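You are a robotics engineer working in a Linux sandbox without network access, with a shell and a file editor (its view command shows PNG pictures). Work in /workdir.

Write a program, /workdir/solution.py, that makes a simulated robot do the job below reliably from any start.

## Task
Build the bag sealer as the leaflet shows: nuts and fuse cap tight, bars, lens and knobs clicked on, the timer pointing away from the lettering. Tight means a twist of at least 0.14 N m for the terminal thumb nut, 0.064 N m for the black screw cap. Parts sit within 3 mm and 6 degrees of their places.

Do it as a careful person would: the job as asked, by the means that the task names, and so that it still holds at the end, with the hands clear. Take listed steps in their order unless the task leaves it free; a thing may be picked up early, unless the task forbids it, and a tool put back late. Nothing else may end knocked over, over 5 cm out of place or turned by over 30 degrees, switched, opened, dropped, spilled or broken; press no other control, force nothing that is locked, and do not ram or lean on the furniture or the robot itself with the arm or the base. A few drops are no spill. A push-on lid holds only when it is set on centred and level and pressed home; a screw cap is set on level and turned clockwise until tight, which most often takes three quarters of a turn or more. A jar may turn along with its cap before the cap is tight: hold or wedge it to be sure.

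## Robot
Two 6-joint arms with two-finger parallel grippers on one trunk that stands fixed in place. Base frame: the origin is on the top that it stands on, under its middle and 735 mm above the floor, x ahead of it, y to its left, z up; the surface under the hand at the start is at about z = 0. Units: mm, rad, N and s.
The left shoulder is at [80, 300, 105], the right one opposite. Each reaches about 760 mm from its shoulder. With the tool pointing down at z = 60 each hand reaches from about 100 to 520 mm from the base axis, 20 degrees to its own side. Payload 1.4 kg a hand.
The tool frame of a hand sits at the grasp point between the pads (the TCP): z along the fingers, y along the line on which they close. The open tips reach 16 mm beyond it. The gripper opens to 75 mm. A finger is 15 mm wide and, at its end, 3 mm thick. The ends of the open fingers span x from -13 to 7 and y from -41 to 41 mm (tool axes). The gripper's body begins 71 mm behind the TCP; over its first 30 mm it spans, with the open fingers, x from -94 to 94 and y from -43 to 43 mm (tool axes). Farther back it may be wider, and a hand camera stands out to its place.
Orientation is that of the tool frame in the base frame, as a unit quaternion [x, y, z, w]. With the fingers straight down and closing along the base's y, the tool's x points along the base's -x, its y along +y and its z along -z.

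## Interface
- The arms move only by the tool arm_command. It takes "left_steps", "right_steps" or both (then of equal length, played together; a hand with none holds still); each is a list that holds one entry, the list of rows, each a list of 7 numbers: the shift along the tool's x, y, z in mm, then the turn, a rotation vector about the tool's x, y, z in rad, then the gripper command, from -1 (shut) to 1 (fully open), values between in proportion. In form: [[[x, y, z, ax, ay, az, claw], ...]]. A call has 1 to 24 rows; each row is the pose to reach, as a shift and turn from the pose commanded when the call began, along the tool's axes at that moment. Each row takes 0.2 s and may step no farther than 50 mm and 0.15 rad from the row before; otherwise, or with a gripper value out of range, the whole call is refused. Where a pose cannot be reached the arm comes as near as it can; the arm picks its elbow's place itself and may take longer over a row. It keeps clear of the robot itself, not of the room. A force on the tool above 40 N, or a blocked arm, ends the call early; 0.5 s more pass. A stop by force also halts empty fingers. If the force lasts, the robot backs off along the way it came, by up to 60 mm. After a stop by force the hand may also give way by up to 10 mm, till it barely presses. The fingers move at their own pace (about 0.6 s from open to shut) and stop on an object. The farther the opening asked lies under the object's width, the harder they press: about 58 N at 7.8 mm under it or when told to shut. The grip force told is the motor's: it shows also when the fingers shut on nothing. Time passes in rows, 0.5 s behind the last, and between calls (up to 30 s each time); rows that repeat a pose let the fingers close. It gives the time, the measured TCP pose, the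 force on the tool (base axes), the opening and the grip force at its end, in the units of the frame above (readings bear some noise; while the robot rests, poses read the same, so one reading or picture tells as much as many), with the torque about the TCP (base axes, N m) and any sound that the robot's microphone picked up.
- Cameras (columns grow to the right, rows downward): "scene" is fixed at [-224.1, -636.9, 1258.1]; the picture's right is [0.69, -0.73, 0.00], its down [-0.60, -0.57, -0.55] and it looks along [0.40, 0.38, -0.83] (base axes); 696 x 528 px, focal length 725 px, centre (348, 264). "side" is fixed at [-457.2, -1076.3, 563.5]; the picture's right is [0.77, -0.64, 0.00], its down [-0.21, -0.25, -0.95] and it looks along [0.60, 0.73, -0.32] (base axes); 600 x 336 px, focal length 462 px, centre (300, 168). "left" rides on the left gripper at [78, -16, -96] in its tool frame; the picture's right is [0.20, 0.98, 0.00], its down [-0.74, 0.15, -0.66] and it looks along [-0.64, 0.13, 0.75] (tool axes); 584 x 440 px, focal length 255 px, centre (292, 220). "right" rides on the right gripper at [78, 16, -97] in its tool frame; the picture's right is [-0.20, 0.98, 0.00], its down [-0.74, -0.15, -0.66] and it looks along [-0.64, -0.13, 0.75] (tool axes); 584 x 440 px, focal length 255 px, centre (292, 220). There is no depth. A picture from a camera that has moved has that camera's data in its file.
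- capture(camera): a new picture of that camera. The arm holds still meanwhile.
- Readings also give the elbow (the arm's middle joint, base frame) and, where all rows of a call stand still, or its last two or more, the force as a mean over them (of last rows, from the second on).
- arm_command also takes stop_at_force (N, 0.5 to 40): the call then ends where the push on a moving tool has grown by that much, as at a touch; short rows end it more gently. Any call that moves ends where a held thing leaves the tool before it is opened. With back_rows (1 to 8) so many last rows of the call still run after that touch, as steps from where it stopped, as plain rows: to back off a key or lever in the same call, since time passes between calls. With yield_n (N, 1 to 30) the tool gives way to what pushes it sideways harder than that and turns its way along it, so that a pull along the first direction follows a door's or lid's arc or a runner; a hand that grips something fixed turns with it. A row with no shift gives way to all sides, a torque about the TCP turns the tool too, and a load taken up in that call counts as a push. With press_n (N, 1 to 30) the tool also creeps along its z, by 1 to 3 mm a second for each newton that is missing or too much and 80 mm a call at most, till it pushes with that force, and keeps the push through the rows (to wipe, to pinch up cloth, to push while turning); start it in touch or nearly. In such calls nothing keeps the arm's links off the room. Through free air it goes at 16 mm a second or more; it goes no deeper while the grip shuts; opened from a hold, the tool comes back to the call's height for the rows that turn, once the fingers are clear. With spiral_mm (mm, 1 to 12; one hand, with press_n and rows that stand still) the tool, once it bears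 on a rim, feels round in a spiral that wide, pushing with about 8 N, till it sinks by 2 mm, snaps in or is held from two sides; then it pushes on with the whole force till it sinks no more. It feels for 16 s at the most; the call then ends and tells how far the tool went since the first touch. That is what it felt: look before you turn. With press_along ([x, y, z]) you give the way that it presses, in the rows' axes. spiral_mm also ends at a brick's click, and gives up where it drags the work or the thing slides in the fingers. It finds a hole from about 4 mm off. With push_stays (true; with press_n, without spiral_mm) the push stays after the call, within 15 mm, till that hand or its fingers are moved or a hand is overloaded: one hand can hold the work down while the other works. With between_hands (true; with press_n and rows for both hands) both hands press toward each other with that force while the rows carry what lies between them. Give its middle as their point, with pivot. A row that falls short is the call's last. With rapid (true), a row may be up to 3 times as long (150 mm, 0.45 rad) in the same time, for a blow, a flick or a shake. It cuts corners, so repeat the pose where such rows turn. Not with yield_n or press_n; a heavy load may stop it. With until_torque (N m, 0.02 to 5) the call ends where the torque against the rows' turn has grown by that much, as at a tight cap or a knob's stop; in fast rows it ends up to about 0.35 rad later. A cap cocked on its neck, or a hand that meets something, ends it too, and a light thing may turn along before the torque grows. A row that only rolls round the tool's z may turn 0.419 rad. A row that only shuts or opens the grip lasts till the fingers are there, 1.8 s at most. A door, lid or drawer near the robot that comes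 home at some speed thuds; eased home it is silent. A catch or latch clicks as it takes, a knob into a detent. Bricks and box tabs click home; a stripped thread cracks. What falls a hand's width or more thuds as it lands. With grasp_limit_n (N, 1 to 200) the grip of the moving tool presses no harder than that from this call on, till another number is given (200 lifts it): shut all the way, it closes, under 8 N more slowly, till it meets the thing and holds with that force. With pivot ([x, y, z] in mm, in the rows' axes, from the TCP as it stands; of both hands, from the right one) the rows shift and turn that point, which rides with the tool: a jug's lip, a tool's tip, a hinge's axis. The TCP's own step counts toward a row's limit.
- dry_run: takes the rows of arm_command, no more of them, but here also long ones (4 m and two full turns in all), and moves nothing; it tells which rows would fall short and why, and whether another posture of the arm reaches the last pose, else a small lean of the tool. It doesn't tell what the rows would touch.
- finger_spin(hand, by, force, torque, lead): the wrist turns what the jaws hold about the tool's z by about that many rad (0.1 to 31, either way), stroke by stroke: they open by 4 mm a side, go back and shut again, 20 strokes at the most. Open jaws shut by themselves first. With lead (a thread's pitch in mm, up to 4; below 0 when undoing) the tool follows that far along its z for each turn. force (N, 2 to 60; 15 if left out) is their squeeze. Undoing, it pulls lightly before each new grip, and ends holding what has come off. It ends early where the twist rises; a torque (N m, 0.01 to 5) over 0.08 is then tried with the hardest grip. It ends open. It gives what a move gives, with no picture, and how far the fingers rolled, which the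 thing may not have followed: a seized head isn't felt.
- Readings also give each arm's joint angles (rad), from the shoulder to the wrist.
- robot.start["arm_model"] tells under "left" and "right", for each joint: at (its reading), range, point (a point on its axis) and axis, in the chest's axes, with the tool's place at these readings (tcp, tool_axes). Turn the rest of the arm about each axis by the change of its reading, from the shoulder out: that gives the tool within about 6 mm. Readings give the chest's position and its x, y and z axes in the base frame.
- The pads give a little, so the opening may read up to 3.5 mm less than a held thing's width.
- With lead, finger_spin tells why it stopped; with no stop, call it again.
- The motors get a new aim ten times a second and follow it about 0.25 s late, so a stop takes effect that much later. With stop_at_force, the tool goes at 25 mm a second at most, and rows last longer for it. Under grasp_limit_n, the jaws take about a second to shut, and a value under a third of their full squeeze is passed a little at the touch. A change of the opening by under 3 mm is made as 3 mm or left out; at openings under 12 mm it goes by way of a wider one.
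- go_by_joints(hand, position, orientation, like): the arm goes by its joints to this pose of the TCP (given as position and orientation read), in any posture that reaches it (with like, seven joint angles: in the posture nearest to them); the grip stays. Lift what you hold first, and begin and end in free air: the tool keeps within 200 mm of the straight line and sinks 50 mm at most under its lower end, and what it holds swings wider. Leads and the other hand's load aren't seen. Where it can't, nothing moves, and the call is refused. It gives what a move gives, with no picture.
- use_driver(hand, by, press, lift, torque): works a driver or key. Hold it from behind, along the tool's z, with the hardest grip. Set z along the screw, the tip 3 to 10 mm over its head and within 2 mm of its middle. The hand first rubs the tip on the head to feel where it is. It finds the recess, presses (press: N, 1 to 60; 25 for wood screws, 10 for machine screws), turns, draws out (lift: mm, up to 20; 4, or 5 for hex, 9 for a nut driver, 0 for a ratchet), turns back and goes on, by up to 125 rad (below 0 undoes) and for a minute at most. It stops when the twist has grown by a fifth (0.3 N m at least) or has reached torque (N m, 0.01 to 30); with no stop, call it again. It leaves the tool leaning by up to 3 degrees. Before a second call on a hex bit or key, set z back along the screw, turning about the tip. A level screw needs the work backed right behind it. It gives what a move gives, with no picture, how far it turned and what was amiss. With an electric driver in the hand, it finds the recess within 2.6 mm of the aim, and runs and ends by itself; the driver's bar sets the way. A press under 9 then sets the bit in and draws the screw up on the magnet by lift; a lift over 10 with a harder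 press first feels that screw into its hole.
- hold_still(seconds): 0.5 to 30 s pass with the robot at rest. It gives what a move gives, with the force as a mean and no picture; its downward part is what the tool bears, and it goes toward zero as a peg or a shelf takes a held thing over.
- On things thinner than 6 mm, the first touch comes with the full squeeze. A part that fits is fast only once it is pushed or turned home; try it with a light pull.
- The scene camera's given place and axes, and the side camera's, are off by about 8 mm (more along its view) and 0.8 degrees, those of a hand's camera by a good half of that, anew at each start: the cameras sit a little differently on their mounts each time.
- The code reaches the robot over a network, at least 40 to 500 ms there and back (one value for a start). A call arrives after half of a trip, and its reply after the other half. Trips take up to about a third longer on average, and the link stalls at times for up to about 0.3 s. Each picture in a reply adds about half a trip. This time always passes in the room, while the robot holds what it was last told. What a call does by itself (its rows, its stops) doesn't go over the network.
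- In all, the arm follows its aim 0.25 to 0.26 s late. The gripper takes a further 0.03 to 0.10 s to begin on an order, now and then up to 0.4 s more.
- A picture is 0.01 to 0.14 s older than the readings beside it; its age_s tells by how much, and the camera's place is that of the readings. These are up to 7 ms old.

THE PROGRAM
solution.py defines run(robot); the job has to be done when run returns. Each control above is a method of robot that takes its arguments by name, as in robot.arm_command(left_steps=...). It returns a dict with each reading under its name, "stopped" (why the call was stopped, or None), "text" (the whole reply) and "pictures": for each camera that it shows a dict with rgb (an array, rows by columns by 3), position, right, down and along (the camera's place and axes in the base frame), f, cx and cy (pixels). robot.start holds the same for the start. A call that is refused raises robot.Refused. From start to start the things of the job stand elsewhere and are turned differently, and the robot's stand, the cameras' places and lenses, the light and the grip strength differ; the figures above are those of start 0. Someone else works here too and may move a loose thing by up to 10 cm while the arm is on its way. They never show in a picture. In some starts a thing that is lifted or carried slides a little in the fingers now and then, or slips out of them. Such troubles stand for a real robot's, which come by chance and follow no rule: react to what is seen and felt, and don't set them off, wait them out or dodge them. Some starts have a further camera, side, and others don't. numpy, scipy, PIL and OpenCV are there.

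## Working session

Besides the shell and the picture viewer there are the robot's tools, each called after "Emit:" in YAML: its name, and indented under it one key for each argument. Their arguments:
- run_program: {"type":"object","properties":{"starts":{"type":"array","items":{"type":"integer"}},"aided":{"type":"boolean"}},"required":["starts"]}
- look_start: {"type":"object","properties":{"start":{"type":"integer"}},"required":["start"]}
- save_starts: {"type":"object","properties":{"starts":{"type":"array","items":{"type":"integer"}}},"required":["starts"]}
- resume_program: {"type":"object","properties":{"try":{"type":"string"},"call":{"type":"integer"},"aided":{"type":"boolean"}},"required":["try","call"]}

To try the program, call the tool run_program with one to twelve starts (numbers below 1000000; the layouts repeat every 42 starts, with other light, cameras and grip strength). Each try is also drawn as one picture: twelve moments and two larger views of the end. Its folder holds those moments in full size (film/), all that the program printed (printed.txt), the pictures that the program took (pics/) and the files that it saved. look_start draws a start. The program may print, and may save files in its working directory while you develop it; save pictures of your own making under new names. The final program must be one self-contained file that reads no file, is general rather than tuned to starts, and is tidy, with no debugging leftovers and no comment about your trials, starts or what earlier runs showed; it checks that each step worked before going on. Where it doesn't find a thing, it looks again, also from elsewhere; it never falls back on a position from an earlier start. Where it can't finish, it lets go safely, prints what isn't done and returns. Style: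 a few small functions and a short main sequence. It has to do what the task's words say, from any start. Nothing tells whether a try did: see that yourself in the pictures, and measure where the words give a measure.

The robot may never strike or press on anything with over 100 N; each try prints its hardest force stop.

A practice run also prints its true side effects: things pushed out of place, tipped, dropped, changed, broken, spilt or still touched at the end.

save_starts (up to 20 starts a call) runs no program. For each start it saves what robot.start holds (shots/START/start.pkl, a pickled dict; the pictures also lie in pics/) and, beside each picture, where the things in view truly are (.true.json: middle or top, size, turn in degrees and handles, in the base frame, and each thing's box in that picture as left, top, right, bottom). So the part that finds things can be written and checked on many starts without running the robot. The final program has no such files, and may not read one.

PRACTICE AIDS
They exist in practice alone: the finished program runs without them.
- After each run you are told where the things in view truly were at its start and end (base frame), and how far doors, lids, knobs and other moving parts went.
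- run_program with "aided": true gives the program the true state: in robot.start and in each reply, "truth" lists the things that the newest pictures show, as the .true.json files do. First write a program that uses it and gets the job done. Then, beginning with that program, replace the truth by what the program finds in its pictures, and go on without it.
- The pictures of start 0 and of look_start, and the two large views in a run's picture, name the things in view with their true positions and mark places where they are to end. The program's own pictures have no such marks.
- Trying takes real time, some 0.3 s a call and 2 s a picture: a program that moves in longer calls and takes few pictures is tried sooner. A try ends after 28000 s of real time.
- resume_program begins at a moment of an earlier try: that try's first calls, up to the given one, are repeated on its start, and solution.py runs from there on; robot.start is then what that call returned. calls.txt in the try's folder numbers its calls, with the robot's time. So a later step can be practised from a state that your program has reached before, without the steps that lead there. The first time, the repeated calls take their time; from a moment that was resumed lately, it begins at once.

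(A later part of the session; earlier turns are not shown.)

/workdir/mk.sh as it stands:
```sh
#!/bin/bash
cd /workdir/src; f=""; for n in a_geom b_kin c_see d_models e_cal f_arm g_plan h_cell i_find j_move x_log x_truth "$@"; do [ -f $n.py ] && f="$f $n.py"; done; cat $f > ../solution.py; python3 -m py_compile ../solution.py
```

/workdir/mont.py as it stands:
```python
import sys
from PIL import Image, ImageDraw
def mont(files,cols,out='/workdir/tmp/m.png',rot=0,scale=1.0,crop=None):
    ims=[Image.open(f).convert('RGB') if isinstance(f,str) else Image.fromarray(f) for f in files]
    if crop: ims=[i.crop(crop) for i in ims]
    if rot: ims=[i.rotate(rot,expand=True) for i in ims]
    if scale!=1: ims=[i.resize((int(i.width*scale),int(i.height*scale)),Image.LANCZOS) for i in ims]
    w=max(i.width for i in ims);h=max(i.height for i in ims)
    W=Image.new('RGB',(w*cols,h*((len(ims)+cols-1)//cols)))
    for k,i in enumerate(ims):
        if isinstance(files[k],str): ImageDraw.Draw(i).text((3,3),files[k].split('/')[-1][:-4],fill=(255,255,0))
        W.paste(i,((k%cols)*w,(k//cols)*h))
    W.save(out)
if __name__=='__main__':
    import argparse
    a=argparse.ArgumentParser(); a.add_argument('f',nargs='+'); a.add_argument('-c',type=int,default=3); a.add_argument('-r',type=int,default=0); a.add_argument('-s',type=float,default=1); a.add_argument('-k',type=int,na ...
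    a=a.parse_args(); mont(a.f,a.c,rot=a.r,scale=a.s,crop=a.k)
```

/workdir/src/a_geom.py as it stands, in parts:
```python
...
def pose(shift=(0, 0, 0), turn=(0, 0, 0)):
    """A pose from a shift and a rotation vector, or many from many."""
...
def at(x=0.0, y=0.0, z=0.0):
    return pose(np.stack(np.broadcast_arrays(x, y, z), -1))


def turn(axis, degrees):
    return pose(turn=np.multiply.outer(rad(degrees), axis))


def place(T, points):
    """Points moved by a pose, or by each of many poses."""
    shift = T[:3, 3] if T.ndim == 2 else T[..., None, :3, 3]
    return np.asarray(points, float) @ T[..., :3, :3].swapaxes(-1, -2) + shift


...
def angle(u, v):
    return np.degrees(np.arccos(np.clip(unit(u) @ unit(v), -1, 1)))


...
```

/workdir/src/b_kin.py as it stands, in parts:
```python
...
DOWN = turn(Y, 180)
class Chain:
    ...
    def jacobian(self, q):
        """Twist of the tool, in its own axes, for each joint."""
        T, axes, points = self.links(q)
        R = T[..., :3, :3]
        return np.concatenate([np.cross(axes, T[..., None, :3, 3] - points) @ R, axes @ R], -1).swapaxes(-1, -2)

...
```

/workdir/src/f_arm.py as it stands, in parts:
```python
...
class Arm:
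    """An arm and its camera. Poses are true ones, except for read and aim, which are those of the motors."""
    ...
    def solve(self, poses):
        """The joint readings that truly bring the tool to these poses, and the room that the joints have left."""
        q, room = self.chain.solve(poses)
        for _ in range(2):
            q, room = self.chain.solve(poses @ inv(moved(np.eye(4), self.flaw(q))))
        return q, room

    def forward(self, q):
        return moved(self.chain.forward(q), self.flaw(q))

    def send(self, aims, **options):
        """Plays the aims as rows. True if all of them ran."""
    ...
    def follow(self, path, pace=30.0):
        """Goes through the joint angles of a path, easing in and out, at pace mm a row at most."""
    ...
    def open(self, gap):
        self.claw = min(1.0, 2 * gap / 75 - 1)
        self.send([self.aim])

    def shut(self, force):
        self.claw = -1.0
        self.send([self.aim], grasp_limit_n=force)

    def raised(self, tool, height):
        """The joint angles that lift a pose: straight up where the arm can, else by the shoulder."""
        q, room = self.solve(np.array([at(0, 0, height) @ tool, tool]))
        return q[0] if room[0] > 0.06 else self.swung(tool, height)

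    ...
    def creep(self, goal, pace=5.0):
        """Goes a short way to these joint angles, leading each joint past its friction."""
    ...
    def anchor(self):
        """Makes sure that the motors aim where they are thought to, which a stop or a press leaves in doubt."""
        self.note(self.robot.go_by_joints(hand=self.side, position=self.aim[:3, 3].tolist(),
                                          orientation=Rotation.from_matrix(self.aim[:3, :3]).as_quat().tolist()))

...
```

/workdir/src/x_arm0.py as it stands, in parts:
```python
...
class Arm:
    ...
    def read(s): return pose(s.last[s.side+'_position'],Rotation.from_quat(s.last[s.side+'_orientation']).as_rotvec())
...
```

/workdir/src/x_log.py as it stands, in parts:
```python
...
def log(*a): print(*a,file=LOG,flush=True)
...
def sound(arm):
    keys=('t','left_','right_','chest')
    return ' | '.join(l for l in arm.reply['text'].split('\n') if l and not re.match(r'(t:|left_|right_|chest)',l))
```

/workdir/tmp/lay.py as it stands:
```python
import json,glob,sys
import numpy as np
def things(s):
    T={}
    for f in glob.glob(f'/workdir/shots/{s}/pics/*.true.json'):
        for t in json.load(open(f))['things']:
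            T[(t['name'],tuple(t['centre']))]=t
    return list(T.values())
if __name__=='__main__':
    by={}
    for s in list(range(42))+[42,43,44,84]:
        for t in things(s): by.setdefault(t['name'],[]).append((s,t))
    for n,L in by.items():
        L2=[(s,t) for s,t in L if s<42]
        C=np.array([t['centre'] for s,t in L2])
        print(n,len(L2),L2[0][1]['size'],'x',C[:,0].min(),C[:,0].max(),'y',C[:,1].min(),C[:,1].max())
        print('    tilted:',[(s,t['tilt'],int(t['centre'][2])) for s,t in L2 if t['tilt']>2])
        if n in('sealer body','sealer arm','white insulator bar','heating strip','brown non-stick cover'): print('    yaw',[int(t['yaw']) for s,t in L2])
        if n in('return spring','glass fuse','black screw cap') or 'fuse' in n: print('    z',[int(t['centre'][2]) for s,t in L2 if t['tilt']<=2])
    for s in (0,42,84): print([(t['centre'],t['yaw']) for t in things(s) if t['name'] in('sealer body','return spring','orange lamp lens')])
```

```bash
cd /workdir && cat src/i_find* src/j_move* src/x_log.py src/x_truth.py src/e4.py; cat tmp/det1.py tmp/offline.py
```

```text
# ---------------------------------------------------------------- finding things

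CELL = 2
GRID = np.dstack(np.mgrid[40:680:CELL, -600:640:CELL]).astype(np.float32)


def grown(mask, cells):
    return cv2.dilate(mask.astype(np.uint8), np.ones((2 * cells + 1,) * 2, np.uint8)) > 0


def mosaic(views, heights, things):
    """The table from above: the mean colour in which the views show each cell at its height."""
    points = np.dstack([GRID, heights + 0 * GRID[..., 0]])
    total, weights = np.zeros(points.shape, np.float32), np.zeros(points.shape[:2], np.float32)
    for view in views:
        uv, shown = view.pixels(points)
        hidden = np.zeros(shown[2::4, 2::4].shape, bool)
        hidden[shown[2::4, 2::4]] = view.cast(things, points[2::4, 2::4][shown[2::4, 2::4]])[0] < 0
        distance = norm(points - view.T[:3, 3], axis=2)
        weight = (shown & (distance < 520) & ~grown(hidden, 1).repeat(4, 0).repeat(4, 1)) * (300 / distance) ** 3
        total += weight[..., None] * view.colours(uv)
        weights += weight
    return np.where(weights[..., None] > 0, total / (weights[..., None] + 1e-9), TABLE).astype(np.float32)


def stencil(shape, T):
    """The colours of a shape from above, round the origin; -1 beside it."""
    reach = (abs(place(T, shape.points)[:, :2]).max(0) / CELL).astype(int) + 5
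    cells = np.dstack([*np.mgrid[-reach[0]:reach[0] + 1, -reach[1]:reach[1] + 1] * CELL, np.zeros(2 * reach + 1)])
    solid = shape.cast(place(inv(T), 1e4 * Z), place(inv(T), cells.reshape(-1, 3)))[1]
    return np.where(solid >= 0, shape.colours[solid], -1).reshape(cells.shape[:2])


def matches(shape, turns, evidence, count):
    """The places at which the evidence of each colour best fits the shape from above, each with the turns that suit it."""
    scores = []
    for T in turns:
        colours = stencil(shape, T)
        ring = grown(colours >= 0, 4) & ~grown(colours >= 0, 1)
        masks = [(colour, colours == colour) for colour in set(colours.flat) - {-1} if (colours == colour).sum() > 8]
        scores.append(np.mean([cv2.filter2D(evidence(colour), -1, mask / mask.sum() - ring / ring.sum()) for colour, mask in masks], 0))
    scores = np.array(scores)
    best = scores.max(0)
    for _ in range(count):
        i, j = np.unravel_index(best.argmax(), best.shape)
        near = scores[:, max(i - 1, 0):i + 2, max(j - 1, 0):j + 2].max((1, 2))
        yield best[i, j], [at(*GRID[i, j]) @ turns[k] for k in np.argsort(-near) if near[k] >= 0.8 * near.max()]
        best[norm(GRID - GRID[i, j], axis=2) < 20] = -1


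def find_block(cell, thing, colour, length, width, height):
    """Puts a large thing where a rectangle of its colour shows."""
    evidence = likeness(mosaic(cell.views, height, cell.scenery()), colour)
    block = Shape([box((-length / 2, length / 2), (-width / 2, width / 2), (0, 1), colour)])
    score, (thing.T, *_) = next(matches(block, turn(Z, np.arange(-180, 0, 3)), lambda _: evidence, 1))
    log(thing.name,'%.2f'%score,thing.T[:2,3],'%.0f'%np.degrees(np.arctan2(thing.T[1,0],thing.T[0,0])))
    if score < 0.15:
        raise Trouble(f"the {thing.name} is not to be seen")


def find_furniture(cell):
    """Finds the body, the trays and the leaflet, and calibrates the arms on them."""
    blue, grey = cell.trays
    find_block(cell, cell.body, TEAL, 350, 110, DECK)
    turn_right_way(cell, cell.body, doubt(12, 3))
    cell.calibrate([cell.body], (25, 6))
    for tray, colour in zip(cell.trays, (BLUE, GREY)):
        find_block(cell, tray, colour, 210, 240, 8)
    cell.calibrate([cell.body, *cell.trays], (12, 4))
    for tray in cell.trays:
        turn_right_way(cell, tray, doubt(0.5, 0.1))
    evidence = likeness(mosaic(cell.views, 2, cell.scenery()), WHITE) * (GRID[..., 0] > grey.T[0, 3] + 60)
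    foot = Shape([box((0, 40), (-212, 212), (0, 1), WHITE)])
    T = next(matches(foot, turn(Z, np.arange(-20, 21, 4)), lambda _: evidence, 1))[1][0]
    found = fit(LEAFLET, T, doubt((12, 15, 0.01), (0.01, 0.5, 3)), facing(cell.views, T, cell.scenery(), 14), cell.scenery(), (0.5, 0.2), 200)
    log('leaflet %.2f'%found.support,T[:2,3],found.T[:2,3])
    cell.obstacles.append(Thing("leaflet", LEAFLET, found.T))


def turn_right_way(cell, thing, cov):
    views = facing(cell.views, at(0, 0, 110) @ thing.T, [], 6)
    fits = [fit(thing.shape, thing.T @ turn(Z, half), cov, views, slack=(0.5, 0.2) if cov[0, 0] < 1 else (5, 2), count=1500) for half in (0, 180)]
    log('  way',thing.name,['%.3f'%f.support for f in fits])
    if fits[1].support > fits[0].support:
        thing.T = thing.T @ turn(Z, 180)


def facing(views, T, things, count):
    """The nearest views that show a place."""
    point = T[:3, 3] + 6 * Z
    views = [view for view in views if view.pixels(point)[1] and view.cast(things, point[None])[0][0] > -8]
    return sorted(views, key=lambda view: norm(view.T[:3, 3] - point))[:count]


def seek(cell, wanted, views):
    """Finds these parts in the views. Those that don't show are left without a pose."""
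    for part in wanted:
        part.T = None
    level = cell.level(np.dstack([GRID, GRID[..., 0]]))
    plates = (GRID[..., 0] < 128) & (abs(abs(GRID[..., 1]) - 300) < 112)
    raised = Ground([cell.body]).heights(GRID, 4) > np.maximum(level + 1, DECK - 5)

    @functools.cache
    def evidence(height, colour):
        rgb = layer(height)
        plain = [likeness(rgb, tone) for tone in (WOOD, BLUE, GREY)] + [(level > 6) * likeness(rgb, TEAL), plates * likeness(rgb, BLACK)]
        return np.float32((1 - np.max(plain, 0)) * likeness(rgb, colour) * ~raised)

    layer = functools.cache(lambda height: mosaic(views, np.maximum(level - 6, 0) + height, [(cell.body.shape, cell.body.T)]))
    for part in sorted(wanted, key=lambda part: SEEK_ORDER.index(part.name)):
        free = cell.ground(cell.body, *cell.trays).heights(GRID, 4) == 0
        height = 30 if part.name in ("lever", "spring", "knob") else 13
        spots = list(matches(part.shape, lying(part), lambda colour: evidence(height, colour) * free, 4))
        if part.name == "fuse":
            spots.insert(0, (0.5, [cell.trays[1].T @ SOCKET @ pose(-part.middle)]))
        best = 0.42
        for score, poses in spots:
            found = best_pose(cell, part, poses, views)
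            log('   ',part.name,'%.2f'%score,len(poses),'%.2f'%found.support,place(found.T,part.middle),'%.0f'%angle(found.T[:3,2],Z))
            if found.support > best:
                best, part.T = found.support, found.T
            if best > 0.62:
                break
        if part.T is not None:
            settle_down(cell, part, facing(views, part.T @ pose(part.middle), cell.scenery(part), 6))
            if part.name == "lever" and cell.rest.T is None:
                cell.rest.T = part.T


def lying(part):
    """The ways in which a part may lie, about its middle."""
    tilts = part.rests + (35,) * (part.name == "nut")
    yaws = lambda tilt: range(0, 360, 30) if part.round and tilt % 180 else [0] if part.round else range(0, 360, 6)
    return [turn(Z, yaw) @ turn(X, tilt) @ pose(-part.middle) for tilt in tilts for yaw in yaws(tilt)
            if yaw < 180 or tilt % 180 or part.name == "lever"]


def best_pose(cell, part, poses, views):
    """Of some rough poses, the one that the pictures bear out best."""
    scenery, middle = cell.scenery(), pose(part.middle)
    level = cell.level(place(poses[0], part.middle)) + part.perches[0]
    poses = [at(0, 0, level - place(T, part.points)[:, 2].min()) @ T for T in poses[:26]]
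    views = facing(views, poses[0] @ middle, scenery, 6)
    if not views:
        return Fit(None, 0.0, T=poses[0])
    cov = doubt((2.5, 2.5, 2) if part.round else (8, 2.5, 2.5), (10, 10, 0.01) if part.round else (4, 1.5, 4), middle)
    fits = [fit(part.shape, T, cov, views[:4], scenery, (0.4, 0.15), 80 if part.round else 200) for T in poses]
    fits = [fit(part.shape, f.T, cov / 2, views, scenery, (0.4, 0.15), 300) for f in sorted(fits, key=lambda f: -f.support)[:3]]
    return max(fits, key=lambda f: f.support - 0.04 * (abs(angle(f.T[:3, 2], Z) - part.rests[0]) > 20))


def settle_down(cell, part, views):
    """Tells which way a cap or the timer points, and lays the part exactly on what is under it unless it leans."""
    if part.name=='cap': log('      bore',bore_shows(views, part.T),bore_shows(views, part.T @ FLIP))
    if part.name == "cap" and bore_shows(views, part.T @ FLIP) > bore_shows(views, part.T):
        part.T = part.T @ FLIP
    if part.name == "timer":
        turned = part.T @ turn(Z, np.arange(0, 360, 3))
        part.T = min(turned, key=lambda T: shade(views, T, [(0, y, 18) for y in range(4, 12)], Z))
    if len(part.symmetries) > 2:
        part.T = part.T @ turn(Z, np.degrees(np.arctan2(part.T[2, 1], part.T[2, 0])))
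    up, centre = part.T[2, :3], place(part.T, part.middle)
    stable = [np.array([np.sin(rad(tilt)), 0, np.cos(rad(tilt))])[[0, 1, 2] if part.round else [1, 0, 2]] * [1, side, 1]
              for tilt in part.rests for side in SIDES]
    rest = max(stable, key=lambda rest: rest @ up)
    T = pose(centre, np.cross(part.T[:3, :3] @ rest, Z)) @ pose(-centre) @ part.T
    over = place(T, part.shape.points)[:, 2].min() - cell.level(centre)
    T = at(0, 0, min(np.subtract(part.perches, over), key=abs)) @ T
    free, flat = (fit(part.shape, U, doubt(*size, inv(U) @ pose(centre)), views, cell.scenery(part), (1.0, 0.3), 300)
                  for U, size in ((part.T, (1, 1)), (T, ((2, 2, 0.01), (0.01, 0.01, 1)))))
    part.steady = angle(rest, up) < 7 and norm(T[:3, 3] - part.T[:3, 3]) < 5 and flat.support > free.support - 0.05
    log('      down',part.name,part.steady,'%.1f %.1f  %.2f %.2f'%(angle(rest,up),norm(T[:3, 3] - part.T[:3, 3]),free.support,flat.support))
    part.T = flat.T if part.steady else free.T


def shade(views, T, points, normal):
    """The mean log brightness of some points of a face, over the views that it faces."""
    points, normal = place(T, points), T[:3, :3] @ normal
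    weights = np.array([max(0, unit(view.T[:3, 3] - points[0]) @ normal - 0.25) / norm(view.T[:3, 3] - points[0]) ** 2 for view in views])
    return weights @ [np.log(view.colours(view.pixels(points)[0][None]).mean() + 5) for view in views] / (weights.sum() + 1e-7)


def bore_shows(views, T):
    """How much darker than its rim the middle of a cap's lower end is, less what a bore would give at least."""
    ring = np.array([(np.cos(a), np.sin(a), 0) for a in np.arange(12) * np.pi / 6])
    seen = shade(views, T, 9.5 * ring, -Z)
    return (seen - shade(views, T, 3.5 * ring, -Z) - 0.15) * (seen > 0)


FLIP = at(0, 0, 29.9) @ turn(X, 180)
SEEK_ORDER = ["lever", "insulator", "strip", "cover", "bar", "knob", "pin", "timer", "cap", "lens", "nut", "spring", "fuse"]


# ---------------------------------------------------------------- taking a part

def clamped(part, grip, hold):
    """How a part that lies between the open fingers will sit once they have shut on it."""
    axis = hold[:3, 2] if part.round else hold[:3, :3] @ grip.tool[:3, 1]
    wanted = unit(axis * [1, 0, 1]) if part.round else Y
    contact = place(hold, grip.contact)
    return pose(contact * [1, 0, 1], np.cross(axis, wanted)) @ pose(-contact) @ hold


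def handles(part, hold, points):
    """Points of the part, in the tool's frame, that have to be in place: one for a round part, else two."""
    return place(hold, np.add(points, [[0, 0, 0]] if part.round else [[-60, 0, 0], [60, 0, 0]]))


def pick(cell, arm, part, grip):
    arm.open(cell.ground(part).opening(part.T @ grip.tool, grip.width))
    height, known = cell.approach(arm, part.T @ grip.tool, 35), part.T
    for height in [*range(height, 30, -25), 22, 10, 0]:
        goal = arm.raised(part.T @ grip.tool, height)
        arm.creep(goal)
        if height <= 22:
            arm.settle(arm.forward(goal), handles(part, inv(grip.tool), grip.contact), 1.0)
        view = arm.look()
        spin = 0.01 if len(part.symmetries) > 2 else 2
        found = fit(part.shape, known, doubt((2, 2, 0.5), (0.4, 0.4, spin), inv(known) @ pose(place(known, part.middle))), [view], cell.scenery(part))
        log('    see h%d %.2f %d'%(height,found.support,found.points), twist(inv(known)@found.T)*DEG, 'miss', twist(inv(arm.tool)@found.T@grip.tool)*DEG)
        part.T = found.T
    snap(view,[(part.shape,part.T)],'p_'+part.name)
    arm.hold = arm.taken = clamped(part, grip, inv(arm.tool) @ part.T)
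    arm.shut(part.squeeze)
    log('  gap', arm.gap, 'width', grip.width, arm.reply[arm.side+'_grasp_force'], sound(arm))
    arm.load, arm.grip, part.T = part, grip, None
    arm.creep(arm.raised(arm.tool, 25))
    cell.measure(arm, arm.look())


def release(cell, arm):
    part, tool = arm.load, arm.tool
    part.T, arm.load = tool @ arm.hold, None
    arm.open(min(cell.ground(part).opening(tool, arm.grip.width), arm.grip.width + 12))
    arm.creep(arm.raised(tool, 25))


# ---------------------------------------------------------------- putting a part in its place

def line_up(cell, arm, entry, height):
    """Brings the part to where lowering the shoulder alone takes it to the entry."""
    part = arm.load
    for _ in range(4):
        cell.measure(arm, cell.locate(arm))
        goal, points = arm.forward(arm.swung(entry @ inv(arm.hold), height)), handles(part, arm.hold, [0, 0, 0])
        miss = place(goal, points) - place(arm.tool, points)
        log('  miss', miss.ravel(), 'tilt %.1f'%angle(goal[:3,2],arm.tool[:3,2]), 't', arm.reply['t'])
        if norm(miss[:, :2], axis=1).max() < 0.45 and abs(miss[:, 2]).max() < 2.5:
            return
        arm.settle(goal, points, 0.3)


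def lower(arm, height):
    """Lowers the hand by the shoulder alone, so that friction keeps the other joints where they are."""
    aim, q = arm.chain.solve(np.array([arm.aim, arm.read]))[0]
    rows = int(height / 2) + 1
    path = np.tile(aim, (rows, 1))
    path[:, 1] = q[1] + STICTION[1] + np.arange(1, rows + 1) / rows * height / norm(arm.read[:2, 3] - arm.chain.points[0, :2])
    arm.send(arm.chain.forward(path))
import pickle,time,re
LOG=open('log.txt','w')
np.set_printoptions(suppress=True,linewidth=200,precision=2)
def log(*a): print(*a,file=LOG,flush=True)
DEG=np.r_[1,1,1,57.3,57.3,57.3]
SNAPS=[0]
def snap(view,items,name):
    SNAPS[0]+=1
    pickle.dump(dict(rgb=cv2.imencode('.jpg',np.clip(view.rgb,0,255).astype(np.uint8)[...,::-1],[1,95])[1],T=view.T,items=[([k for k,s in SHAPES.items() if s is sh] or ['body'])[0:1]+[T] for sh,T in items],gap=view.arm.gap,mount=view.arm.mount),open('s%03d_%s.pkl'%(SNAPS[0],name),'wb'))
def sound(arm):
    keys=('t','left_','right_','chest')
    return ' | '.join(l for l in arm.reply['text'].split('\n') if l and not re.match(r'(t:|left_|right_|chest)',l))
NAMES={'insulator':'white insulator bar','strip':'heating strip','nut':'terminal thumb nut','cover':'brown non-stick cover','bar':'clamp bar','spring':'return spring','fuse':'fuse','timer':'white timer knob','lens':'orange lamp lens','cap':'black screw cap','lever':'sealer arm','pin':'red hinge pin','knob':'black push knob'}
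def guess(part,t,sign=1):
    C=at(*t['centre'])@turn(Z,t['yaw'])
    R=turn(X,90+sign*t['tilt']) if part.name=='pin' else turn(X,sign*t['tilt'])
    return C@R@pose(-part.middle)
TRUTH={}
def watch(robot):
    cap=robot.capture
    def take(T):
        for t in T: TRUTH[(t['name'],round(t['centre'][0]/8),round(t['centre'][1]/8))]=t
    take(robot.start['truth'])
    def capture(**k):
        r=cap(**k); take(r.get('truth',[])); robot.truth=r.get('truth',[]); return r
    robot.capture=capture
def from_truth(cell):
    get=lambda n:[t for t in TRUTH.values() if t['name']==n]; flat=lambda t:at(*t['centre'][:2])@turn(Z,t['yaw'])
    cell.body.T=flat(get('sealer body')[0]); cell.trays[0].T=flat(get('heating strip')[0])@at(0,-32); cell.trays[1].T=flat(get('fuse')[0])@at(65,80)
    cell.calibrate(); seen={}
    for p in cell.parts:
        k=seen[p.name]=seen.get(p.name,-1)+1; t=get(NAMES[p.name])[k]; best=None
        G=[guess(p,t)]
        if t['tilt']>2 or p.name=='pin':
            C=at(*t['centre']); G=[C@turn(Z,y)@turn(X,t['tilt']+90*(p.name=='pin'))@pose(-p.middle) for y in (np.arange(0,360,30) if p.round else t['yaw']+np.array([0,180]))]
        for T in G:
            V=sorted([v for v in cell.views if v.pixels(T[:3,3])[1] and v.cast(cell.scenery(),place(T,p.middle[None]))[0][0]>-1],key=lambda v:norm(v.T[:3,3]-T[:3,3]))[:5]
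            F=fit(p.shape,T,doubt(2,12 if len(G)>2 else 1,pose(p.middle)),V,cell.scenery(),slack=(.5,.15),count=200)
            if best is None or F.support>best.support: best=F
        p.T=best.T; log(p.name,'%.2f'%best.support,place(p.T,p.middle),t['centre'],'tilt %.0f'%angle(p.T[:3,2],Z),t['tilt'])
def true_of(robot,part,B):
    L=[t for t in robot.truth if t['name']==NAMES[part.name]]; b=[t for t in robot.truth if t['name']=='sealer body']
    if b: B=at(*b[0]['centre'][:2])@turn(Z,b[0]['yaw'])
    want=place(B@part.seat,part.middle)
    if not L: return None
    t=min(L,key=lambda t:norm(t['centre']-want)); return (t['centre']-want)@B[:3,:3],t['tilt'],(t['yaw']-np.degrees(np.arctan2(B[1,0],B[0,0]))+180)%360-180
REC=[]
def run(robot):
    watch(robot); cell=Cell(robot); cell.survey(); from_truth(cell); log('t',cell.arms[0].reply['t'],cell.arms[1].reply['t'],'cpu',time.process_time())
    note=Arm.note
    def rec(s,r):
        note(s,r); s.pending=True
    send=Arm.send
    def send2(s,*a,**k):
        ok=send(s,*a,**k); r=s.reply; R=s.read[:3,:3]
        REC.append((s.side,s.q,s.lag,s.chain.jacobian(s.q).T@np.r_[np.array(r[s.side+'_wrist_force'])@R,1000*np.array(r[s.side+'_wrist_torque'])@R]))
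        if sound(s): log('      >>',sound(s))
        return ok
    Arm.send=send2
    try:
      for part in cell.parts[:3]:
        seat=cell.body.T@part.seat; G=cell.ground(part); best=[]
        for arm in cell.arms:
            a,ca=options(arm,part,part.T,G); b,cb=options(arm,part,seat@at(0,0,6*(part.name=='nut')),G); k=(ca+cb).argmin(); best.append((ca[k]+cb[k],arm,part.grips[k],a[k],b[k]@at(0,0,-6*(part.name=='nut'))))
        cost,arm,grip,part.T,seat=min(best,key=lambda b:b[0]); log('==',part.name,arm.side,'cost %.1f'%cost,grip.contact,'tilt %.0f'%angle(grip.tool[:3,2],-Z),'t',arm.reply['t'])
        pick(cell,arm,part,grip)
        entry=seat@at(0,0,part.depth); h=cell.approach(arm,entry@inv(arm.hold),25)
        for h in [*range(h,15,-20),6]:
            arm.creep(arm.swung(entry@inv(arm.hold),h) if h==6 else arm.raised(entry@inv(arm.hold),h))
        line_up(cell,arm,entry,5)
        st=lambda:log('  at',twist(inv(seat)@arm.tool@arm.hold)*DEG,arm.reply[arm.side+'_wrist_force'])
        st(); lower(arm,9); st()
        arm.creep(arm.solve(seat@inv(arm.hold))[0][0],2); st()
        if part.name=='nut':
            cell.locate(arm); log('  true',true_of(robot,part,cell.body.T))
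            for k in range(4):
                arm.note(robot.finger_spin(hand=arm.side,by=6.0,force=20,torque=0.2,lead=0.8)); arm.aim=arm.read; log('  spin',sound(arm),arm.gap,arm.reply['t']); st()
                cell.locate(arm); log('  true',true_of(robot,part,cell.body.T))
            arm.anchor()
        release(cell,arm); v=cell.locate(arm); snap(v,[(part.shape,part.T)],'r_'+part.name); log('  true',true_of(robot,part,cell.body.T))
    finally:
        pickle.dump(REC,open('rec.pkl','wb')); log('cpu',time.process_time())
exec(open('/workdir/tmp/offline.py').read())
import types
mod=load('a_geom','b_kin','c_see','d_models','e_cal','f_arm','g_plan','h_cell','i_find','x_truth','x_dev'); globals().update(mod); sys.modules['dev_a_geom'].log=log; sys.modules['dev_a_geom'].DEG=np.r_[1,1,1,57.3,57.3,57.3]
def old_cell(s):
    src=open('/workdir/tmp/common.py').read(); g=dict(globals()); exec(src[src.index('OPEN='):],g); V,D=g['views_of'](s)
    R=FakeRobot(s); R.start['arm_model']=D['model']; c=Cell(R)
    for v in V:
        v.arm=c.arms[v.side=='right']; v.arm.mount=v.mount; v.slopes=v.D
    c.views=[v for v in V if v.tag=='survey']; c.place_views(); return c,V
def report(c,TT):
    b=[t for t in TT if t['name']=='sealer body'][0]; print('BODY',c.body.T[:2,3]-b['centre'][:2],'yaw %.1f'%((np.degrees(np.arctan2(c.body.T[1,0],c.body.T[0,0]))-b['yaw']+180)%360-180),'trays',[round(np.degrees(np.arctan2(t.T[1,0],t.T[0,0]))) for t in c.trays])
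    for p in c.parts:
        L=[t for t in TT if t['name']==NAMES[p.name]]
        if p.T is None: print('RES',p.name,'NOT FOUND',[t['centre'] for t in L]); continue
        if not L: continue
        m=place(p.T,p.middle); t=min(L,key=lambda t:norm(t['centre']-m)); d=m-t['centre']; d[:2]-=c.body.T[:2,3]-b['centre'][:2]; tilt=angle(p.T[:3,2],Z); tilt=abs(tilt-90) if p.name=='pin' else tilt
        dy=(np.degrees(np.arctan2(p.T[1,0],p.T[0,0]))-t['yaw']+180)%360-180
        bad=norm(d[:2])>7 or abs(d[2])>2.5 or abs(tilt-t['tilt'])>6 or (len(p.symmetries)==1 and abs(dy)>8)
        if bad: print('RES',p.name,d,'tilt %.0f/%d'%(tilt,t['tilt']),'dyaw %.0f'%dy)
if len(sys.argv)>1 and sys.argv[0].endswith("det1.py"):
  for s in map(int,sys.argv[1:]):
    t0=time.time(); c,V=old_cell(s); find_furniture(c); t1=time.time(); seek(c,c.parts,c.views); print('TIME',s,t1-t0,time.time()-t1); report(c,truth_of(s))
import sys,time; sys.path.insert(0,'/workdir'); sys.path.insert(0,'/workdir/tmp')
from dev import *
from lay import things as truth_of
def log(*a): print(*a)
globals().update(load('a_geom','b_kin','c_see','d_models','e_cal','f_arm','g_plan','x_truth'))
np.set_printoptions(suppress=True,linewidth=200,precision=2)
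class FakeRobot:
    def __init__(s,n): s.start=pickle.load(open(f'/workdir/shots/{n}/start.pkl','rb'))
```

View /workdir/start0/pics/000_scene.png

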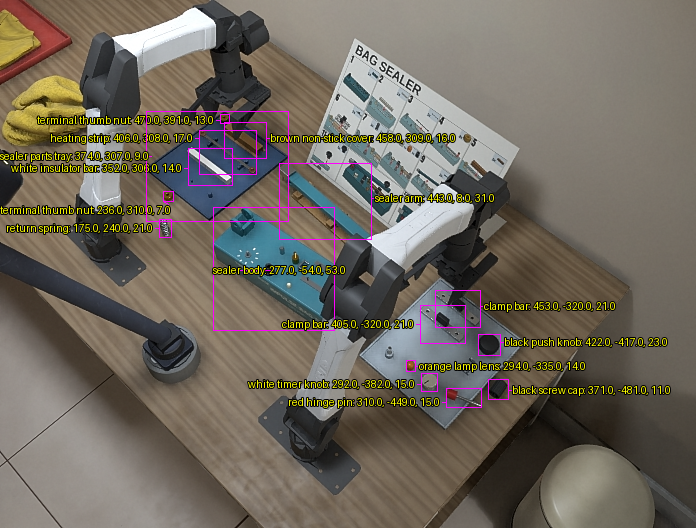

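```bash
cd /workdir && cat dev.py tmp/common.py tmp/lay.py; cat src/x_dev.py; ls tmp runs; cat shots/0/pics/*scene*.true.json | head -c 5000
```

```text
import sys, json, pickle, glob, os
import numpy as np, cv2
from PIL import Image
from mont import mont
def load(*names):
    g={'__name__':'dev_'+names[0]}
    import types
    m=types.ModuleType(g['__name__']); sys.modules[g['__name__']]=m
    for n in names: exec(compile(open(f'/workdir/src/{n}.py').read(),f'/workdir/src/{n}.py','exec'),m.__dict__)
    return {k:v for k,v in m.__dict__.items() if not k.startswith('__')}
def pic(path):
    j=json.load(open(path[:-4]+'.json')); j['rgb']=np.array(Image.open(path).convert('RGB')); return j
STARTS=[1,2,3,7,9,10,12,16]
def data(s,run='014'):
    D=pickle.load(open(f'/workdir/runs/{run}_start{s}/data.pkl','rb'))
    for v in D['views']: v['pic']['rgb']=cv2.imdecode(v['pic']['rgb'],1)
    return D
import sys; sys.path.insert(0,'/workdir')
from dev import *
globals().update(load('a_geom','b_kin','c_see','d_models','e_cal','x_filter','x_dev'))
np.set_printoptions(suppress=True,linewidth=200,precision=2)
sys.path.insert(0,'/workdir/tmp'); from lay import things
OPEN=fingers(75); MASK=fingers(75,.7)
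def views_of(s,run='014'):
    D=data(s,run); D['s']=s; V=[]; D['mount']={}
    for side in('left','right'):
        R=[(i,v) for i,v in enumerate(D['views']) if v['side']==side]; ch=Chain(D['model'][side],np.array([0,0,105.]))
        gain=TABLE/np.median(sum([table_tone(v['pic']['rgb']) for i,v in R],[]),0)
        M=inv(R[0][1]['read'])@cam_pose(R[0][1]['pic']); M=moved(M,np.mean([twist(inv(M)@inv(v['read'])@cam_pose(v['pic'])) for i,v in R],0))
        F=fit(OPEN,np.eye(4),doubt((2.5,2.9,6),.4,M),[View(v['pic'],gain,M) for i,v in R[:12:3]]); mount=inv(F.T)@M; D['mount'][side]=mount
        for i,v in R:
            tool=cam_pose(v['pic'])@inv(M); w=View(v['pic'],gain,tool@mount,[(MASK,inv(mount))]); w.rec=v; w.side=side; w.i=i; w.s=s; w.mount=mount; V.append(w)
            qa=ch.solve([v['aim'],v['read']])[0]; w.D=flaw_slopes(ch,v['q']); w.read=moved(tool,-w.D[:,:6]@(PLAY*np.tanh((qa[0]-qa[1])/.004))); w.tag=v['tag']
    V.sort(key=lambda w:w.i)
    return V,D
def true_pose(D,name,k=0):
    b=[t for t in D['truth']+things(D['s']) if t['name']==name][k]; return at(*b['centre'][:2])@turn(Z,b['yaw'])
def calibrate(V,D,marks,verbose=False,size=(.7,.5),zt=.01):
    """marks: name->(shape,T0)"""
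    K=Filter()
    for side in('left','right'): K.add(side,FLAW_MEAN,np.diag(FLAW_SIZE**2))
    for n,(sh,T) in marks.items(): K.add(n,np.zeros(6),doubt((size[0],size[0],.01 if n=="body" else zt),(.001,.001,size[1])))
    def upd(v): v.tool=moved(v.read,v.D@K[v.side]); v.T=v.tool@v.mount
    for blur in (20,5):
        S=[]
        for v in V:
            upd(v)
            for n,(sh,T0) in marks.items():
                T=moved(T0,K[n])
                if v.pixels(place(T,sh.points))[1].mean()<.2: continue
                A=adjoint(inv(T)@v.tool)
                S.append(Sight(v,sh,T,[(a,moved(b,K[m])) for m,(a,b) in marks.items() if m!=n],K.slopes(**{n:np.eye(6),v.side:-A@v.D}),doubt(.3,.12,inv(T)@v.tool))); S[-1].n=n
        F=align(S,K.cov,400,blur); K.mean=K.mean+F.step
    K.cov=F.cov
    for v in V: upd(v)
    if verbose:
        for s in S:
            T=moved(marks[s.n][1],K[s.n]); G=fit(s.shape,T,doubt(.6,.25,inv(T)@s.view.tool),[s.view],s.others)
            print(s.view.i,s.view.side,s.n,'%.2f %d'%(G.support,G.points),twist(inv(s.view.tool)@G.T@inv(T)@s.view.tool)*[1,1,1,57,57,57])
    return K,F
def calibrated(s):
    V,D=views_of(s); C=pickle.load(open('/workdir/tmp/cams3.pkl','rb'))[s]
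    for v,T in zip(V,C): v.T=T; v.tool=T@inv(v.mount)
    return V,D
def tray_pose(D,name):
    return true_pose(D,'heating strip')@at(0,-32) if 'parts' in name else true_pose(D,'fuse')@at(65,80)
import json,glob,sys
import numpy as np
def things(s):
    T={}
    for f in glob.glob(f'/workdir/shots/{s}/pics/*.true.json'):
        for t in json.load(open(f))['things']:
            T[(t['name'],tuple(t['centre']))]=t
    return list(T.values())
if __name__=='__main__':
    by={}
    for s in list(range(42))+[42,43,44,84]:
        for t in things(s): by.setdefault(t['name'],[]).append((s,t))
    for n,L in by.items():
        L2=[(s,t) for s,t in L if s<42]
        C=np.array([t['centre'] for s,t in L2])
        print(n,len(L2),L2[0][1]['size'],'x',C[:,0].min(),C[:,0].max(),'y',C[:,1].min(),C[:,1].max())
        print('    tilted:',[(s,t['tilt'],int(t['centre'][2])) for s,t in L2 if t['tilt']>2])
        if n in('sealer body','sealer arm','white insulator bar','heating strip','brown non-stick cover'): print('    yaw',[int(t['yaw']) for s,t in L2])
        if n in('return spring','glass fuse','black screw cap') or 'fuse' in n: print('    z',[int(t['centre'][2]) for s,t in L2 if t['tilt']<=2])
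    for s in (0,42,84): print([(t['centre'],t['yaw']) for t in things(s) if t['name'] in('sealer body','return spring','orange lamp lens')])
def cam_pose(p):
    T=np.eye(4); T[:3,:3]=Rotation.from_matrix(np.array([p[k] for k in ("right","down","along")]).T).as_matrix(); T[:3,3]=p['position']; return T
def draw(view,items,scale=2,crop=None,others=(),count=3000,gain=1.0):
    """items: (shape,T); green = supported, red = not"""
    im=cv2.resize(np.clip(view.rgb*gain,0,255).astype(np.uint8),None,fx=scale,fy=scale,interpolation=cv2.INTER_CUBIC)
    for shape,T in items:
        e=Edges(view,shape,T,list(others),3,count)
        if not len(e.points): continue
        w=e.pull(np.zeros(len(e.points)),.8)[1]
        for (u,v),k in zip(view.pixels(e.points)[0],w):
            x,y=int(round((u+.5)*scale-.5)),int(round((v+.5)*scale-.5)); im[y:y+1+(scale>3),x:x+1+(scale>3)]=(0,255,0) if k>.5 else (255,255,0) if k>.25 else (255,0,0)
    if crop is not None:
        x0,y0,x1,y1=[int(c*scale) for c in crop]
        im=np.pad(im,((900,900),(900,900),(0,0)))[y0+900:y1+900,x0+900:x1+900]
    return np.ascontiguousarray(im[::-1,::-1])
def around(view,point,w,h=None):
    u,v=view.pixels(np.array(point,float))[0]; h=h or w
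    u=np.clip(u,0,584); v=np.clip(v,0,440)
    return (int(u-w),int(v-h),int(u+w),int(v+h))
def refine(build,par,free,obs,blurs,prior=2.0,count=1200,verbose=True,inner=8):
    """obs: list of dict(view,T,cov,others[,T0,key,args]); fits par[free] and each pose (prior cov about T0). Obs with the same key share the pose step."""
    n=len(free); p0=dict(par)
    for o in obs: o.setdefault('T0',o['T'].copy())
    for blur in blurs:
        cache={}; groups={}
        for i,o in enumerate(obs):
            a=o.get('args',())
            if a not in cache:
                sh=build(par,*a); cache[a]=sh,np.array([(build({**par,k:par[k]+1e-3},*a).points-sh.points)/1e-3 for k in free]).reshape(n,len(sh.points),3)
            shape,dP=cache[a]; T=o['T']; e=Edges(o['view'],shape,T,o.get('others',[]),int(2.5*blur)+2,count)
            if len(e.points)<5: continue
            P=place(inv(T),e.points); S=e.slope@T[:3,:3]
            ia,ib=shape.ends[e.edge].T; s=(norm(P-shape.points[ia],axis=1)/norm(shape.points[ib]-shape.points[ia],axis=1))[:,None]
            groups.setdefault(o.get('key',('i',i)),[]).append((o,e,np.c_[((dP[:,ia]*(1-s)+dP[:,ib]*s)*S).sum(2).T,S,np.cross(P,S)]))
        x=np.zeros(n); y={k:np.zeros(6) for k in groups}
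        for it in range(inner):
            H=np.eye(n)/prior**2; g=np.array([p0[k]-par[k] for k in free])/prior**2; back=[]; stat=[]
            for key,G in groups.items():
                A=np.zeros((n+6,n+6)); b=np.zeros(n+6)
                for o,e,J in G:
                    d=J@np.r_[x,y[key]]; r,w=e.pull(d,blur); W=w/max(1,blur)**2*o.get('weight',1)
                    A+=J.T@(J*W[:,None]); b+=J.T@(W*r); stat.append((w.mean(),np.sqrt((w*(r-d)**2).sum()/(w.sum()+1e-9)))); o['stat']=stat[-1]
                L=np.linalg.inv(o['cov']+1e-10*np.eye(6)); A[n:,n:]+=L; b[n:]+=L@twist(inv(o['T'])@o['T0'])
                K=np.linalg.inv(A[n:,n:]); H+=A[:n,:n]-A[:n,n:]@K@A[n:,:n]; g+=b[:n]-A[:n,n:]@K@b[n:]; back.append((key,K,A[n:,:n],b[n:]))
            x=np.linalg.solve(H,g) if n else np.zeros(0)
            for key,K,B,b in back: y[key]=K@(b-B@x)
        for k,d in zip(free,x): par[k]+=d
        for key,G in groups.items():
            for o,e,J in G: o['T']=moved(o['T'],y[key])
    if verbose:
        print('support %.2f rms %.2f n %d'%(*np.mean(stat,0),len(stat)))
        if n: print(' '.join('%s=%.2f%s'%(k,par[k],'?' if s>.3 else '') for k,s in zip(free,np.sqrt(np.diag(np.linalg.inv(H))))))
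    return par
runs:
004_start7
005_start0
006_start0
007_start0
008_start0
008_start5
009_start3
010_start0
011_start0
012_start5
013_start5
014_start1
014_start10
014_start12
014_start16
014_start2
014_start3
014_start7
014_start9
015_start1
015_start12
015_start2
015_start3
015_start9
016_start0
016_start9
017_start3
017_start9
018_start1
018_start3
018_start9

tmp:
body1.pkl
body2.pkl
bodyfit.py
bodyfit2.py
bodyfit3.py
c1.py
cal1.py
cal2.py
cal3.py
cal4.py
cal5.py
cams0.pkl
cams1.pkl
cams2.pkl
cams2.py
cams3.pkl
cams4_1.pkl
cams4_9.pkl
close.py
col0.py
col1.py
colours.pkl
common.py
crops.py
det0.py
det1.py
fing0.py
fing1.pkl
fing1.py
fing2.pkl
fing2.py
fing3.py
fing4.py
fing5.py
fing6.py
fing7.py
fing8.pkl
fing8.py
lay.py
leaf.py
leaf2.py
m.png
marks3.pkl
mos.py
o1.txt
o2.txt
offline.py
partfit.py
parts.pkl
plan1.py
play1.py
rect.py
trayfit.py
trayfit2.py
trayview.py
tri.py
{"time_s": 0.0, "things": [{"name": "sealer body", "centre": [277.0, -54.0, 53.0], "size": [350.0, 110.0, 106.0], "yaw": -83.0, "tilt": 0, "foot_top_z": [0.0, 106.0], "box": [213, 207, 334, 330]}, {"name": "white insulator bar", "centre": [352.0, 306.0, 14.0], "size": [130.0, 14.0, 16.0], "yaw": -88.0, "tilt": 0, "foot_top_z": [6.0, 22.0], "box": [188, 148, 232, 185]}, {"name": "heating strip", "centre": [406.0, 308.0, 17.0], "size": [180.0, 16.0, 4.0], "yaw": -88.0, "tilt": 0, "foot_top_z": [15.0, 19.0], "box": [199, 130, 256, 174]}, {"name": "brown non-stick cover", "centre": [458.0, 309.0, 16.0], "size": [108.0, 30.0, 20.0], "yaw": -88.0, "tilt": 0, "foot_top_z": [6.0, 26.0], "box": [224, 122, 266, 158]}, {"name": "return spring", "centre": [175.0, 240.0, 21.0], "size": [18.0, 18.0, 41.0], "yaw": 144.0, "tilt": 0, "foot_top_z": [0.0, 41.0], "box": [159, 219, 171, 237]}, {"name": "sealer arm", "centre":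 [443.0, 8.0, 31.0], "size": [328.0, 26.0, 35.0], "yaw": -93.0, "tilt": 0, "foot_top_z": [13.0, 48.0], "box": [279, 163, 371, 239]}, {"name": "red hinge pin", "centre": [310.0, -449.0, 15.0], "size": [18.0, 64.0, 18.0], "yaw": -159.0, "tilt": 0, "foot_top_z": [6.0, 24.0], "box": [446, 388, 481, 407]}, {"name": "terminal thumb nut", "centre": [236.0, 310.0, 7.0], "size": [21.0, 21.0, 14.0], "yaw": -8.0, "tilt": 0, "foot_top_z": [0.0, 14.0], "box": [163, 191, 173, 201]}, {"name": "terminal thumb nut", "centre": [470.0, 391.0, 13.0], "size": [21.0, 21.0, 14.0], "yaw": -90.0, "tilt": 0, "foot_top_z": [6.0, 20.0], "box": [220, 114, 229, 123]}, {"name": "clamp bar", "centre": [405.0, -320.0, 21.0], "size": [100.0, 16.0, 30.0], "yaw": -90.0, "tilt": 0, "foot_top_z": [6.0, 36.0], "box": [420, 305, 465, 343]}, {"name": "clamp bar", "centre": [453.0, -320.0, 21.0], "size": [100.0, 16.0, 30.0], "yaw": -90.0, "tilt": 0, "foot_top_z": [6.0, 36.0], "box": [435, 290, 480, 327]}, {"name": "black push knob", "centre": [422.0, -417.0, 23.0], "size": [40.0, 40.0, 34.0], "yaw": -30.0, "tilt": 0, "foot_top_z": [6.0, 40.0], "box": [478, 334, 500, 355]}, {"name": "black screw cap", "centre": [371.0, -481.0, 11.0], "size": [23.0, 23.0, 30.0], "yaw": -85.0, "tilt": 89, "foot_top_z": [-5.0, 28.0], "box": [488, 379, 508, 399]}, {"name": "orange lamp lens", "centre": [294.0, -335.0, 14.0], "size": [16.0, 16.0, 16.0], "yaw": -166.0, "tilt": 0, "foot_top_z": [6.0, 23.0], "box": [406, 360, 415, 371]}, {"name": "white timer knob", "centre": [292.0, -382.0, 15.0], "size": [28.0, 28.0, 18.0], "yaw": 78.0, "tilt": 0, "foot_top_z": [6.0, 24.0], "box": [421, 373, 437, 391]}, {"name": "sealer parts tray", "centre": [374.0, 307.0, 9.0], "size": [210.0, 240.0, 18.0], "yaw": -88.0, "tilt": 0, "foot_top_z": [0.0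, 18.0], "box": [146, 111, 288, 221]}]}
```

```bash
cd /workdir && cat > src/e5.py <<'EOF'
def run(robot):
    REC=[]
    arm=Arm(robot,'right'); arm.anchor(); arm.open(75); arm.shut(58)
    b=[t for t in robot.start['truth'] if t['name']=='sealer body'][0]; B=at(*b['centre'][:2])@turn(Z,b['yaw'])
    p=place(B,[80,-30,62]); az=np.degrees(np.arctan2(p[1]+300,p[0]-60))
    def st(tag):
        r=arm.reply; R=arm.read[:3,:3]; F=np.array(r['right_wrist_force']); tau=arm.chain.jacobian(arm.q).T@np.r_[F@R,1000*np.array(r['right_wrist_torque'])@R]/1000
        REC.append((arm.lag,tau)); log(tag,'tip',place(arm.read,[0,0,15.8]),'lean %.1f'%angle(arm.read[:3,2],-Z),'F',F,'lag',arm.lag*1000,'tau',tau,sound(arm)[:150])
    for pitch,roll in ((15,0),(35,40)):
        T=pose(p)@turn(Z,az+roll)@turn(Y,-pitch)@DOWN@at(0,0,-15.8)
        arm.follow([arm.raised(T,50)]); arm.creep(arm.raised(T,10)); st('above')
        arm.creep(arm.raised(T,-12),2); st('touch')
        K=np.array([80,80,80,30,10,10])*1000.
        for F in ((0,0,-10),(0,0,-20),(0,0,-28),(6,0,-20),(-6,0,-20),(0,6,-20),(0,-6,-20),(0,0,-20),(0,0,-5)):
            J=arm.chain.jacobian(arm.q); f=np.array(F,float)@arm.read[:3,:3]; dq=J.T@np.r_[f,np.cross([0,0,15.8],f)]/K
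            q0=arm.chain.solve(arm.aim)[0][0]; q1=arm.chain.solve(arm.read)[0][0]+dq
            arm.send(arm.chain.forward(np.array([q0+(q1-q0)*s for s in (.25,.5,.75,1,1,1,1)]))); st(str(F))
        arm.creep(arm.raised(arm.tool,10)); arm.creep(arm.raised(T,-8),2); st('touch')
        d=(-Z)@arm.aim[:3,:3]
        arm.send(np.array([arm.aim]*10),press_n=20,press_along=d.tolist(),push_stays=True); st('press20'); log(arm.reply['t'])
        arm.aim=arm.read; arm.send(np.array([at(0,0,20)@arm.read]*2)); arm.anchor(); st('up')
        arm.follow([arm.raised(T,50)])
    L,Tq=map(np.array,zip(*REC)); pickle.dump(REC,open('rec.pkl','wb'))
EOF
./mk.sh e5
```

```text
(no output)
```

Emit:
run_program:
  starts: [0]
  aided: true

```text
start 0: the program ran to its end; ended at 74 s after 39 calls; force stops 0; side effects: none; picture: runs/019_start0/film.png
truly, at the start (base frame, mm): sealer body middle [277.0, -54.0, 53.0], turned -83.0 degrees; white insulator bar middle [352.0, 306.0, 14.0], turned -88.0 degrees; heating strip middle [406.0, 308.0, 17.0], turned -88.0 degrees; brown non-stick cover middle [458.0, 309.0, 16.0], turned -88.0 degrees; return spring middle [175.0, 240.0, 21.0], turned 144.0 degrees; sealer arm middle [443.0, 8.0, 31.0], turned -93.0 degrees; red hinge pin middle [310.0, -449.0, 15.0], turned -159.0 degrees; terminal thumb nut middle [236.0, 310.0, 7.0], turned -8.0 degrees; terminal thumb nut middle [470.0, 391.0, 13.0], turned -90.0 degrees; clamp bar middle [405.0, -320.0, 21.0], turned -90.0 degrees; clamp bar middle [453.0, -320.0, 21.0], turned -90.0 degrees; black push knob middle [422.0, -417.0, 23.0], turned -30.0 degrees; black screw cap middle [371.0, -481.0, 11.0], turned -85.0 degrees; orange lamp lens middle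 [294.0, -335.0, 14.0], turned -166.0 degrees; white timer knob middle [292.0, -382.0, 15.0], turned 78.0 degrees; sealer parts tray middle [374.0, 307.0, 9.0], turned -88.0 degrees
truly, at the end (base frame, mm): sealer body middle [277.0, -54.0, 53.0], turned -83.0 degrees; white insulator bar middle [352.0, 306.0, 14.0], turned -88.0 degrees; heating strip middle [406.0, 308.0, 17.0], turned -88.0 degrees; brown non-stick cover middle [458.0, 309.0, 16.0], turned -88.0 degrees; return spring middle [175.0, 240.0, 21.0], turned 144.0 degrees; sealer arm middle [443.0, 8.0, 31.0], turned -93.0 degrees; red hinge pin middle [310.0, -449.0, 15.0], turned -159.0 degrees; terminal thumb nut middle [236.0, 310.0, 7.0], turned -8.0 degrees; terminal thumb nut middle [470.0, 391.0, 13.0], turned -90.0 degrees; clamp bar middle [405.0, -320.0, 21.0], turned -90.0 degrees; clamp bar middle [453.0, -320.0, 21.0], turned -90.0 degrees; black push knob middle [422.0, -417.0, 23.0], turned -30.0 degrees; black screw cap middle [371.0, -481.0, 11.0], turned -85.0 degrees; orange lamp lens middle [294.0, -335.0, 14.0], turned -166.0 degrees; white timer knob middle [292.0, -382.0, 15.0], turned 78.0 degrees; sealer parts tray middle [374.0, 307.0, 9.0], turned -88.0 degrees
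```

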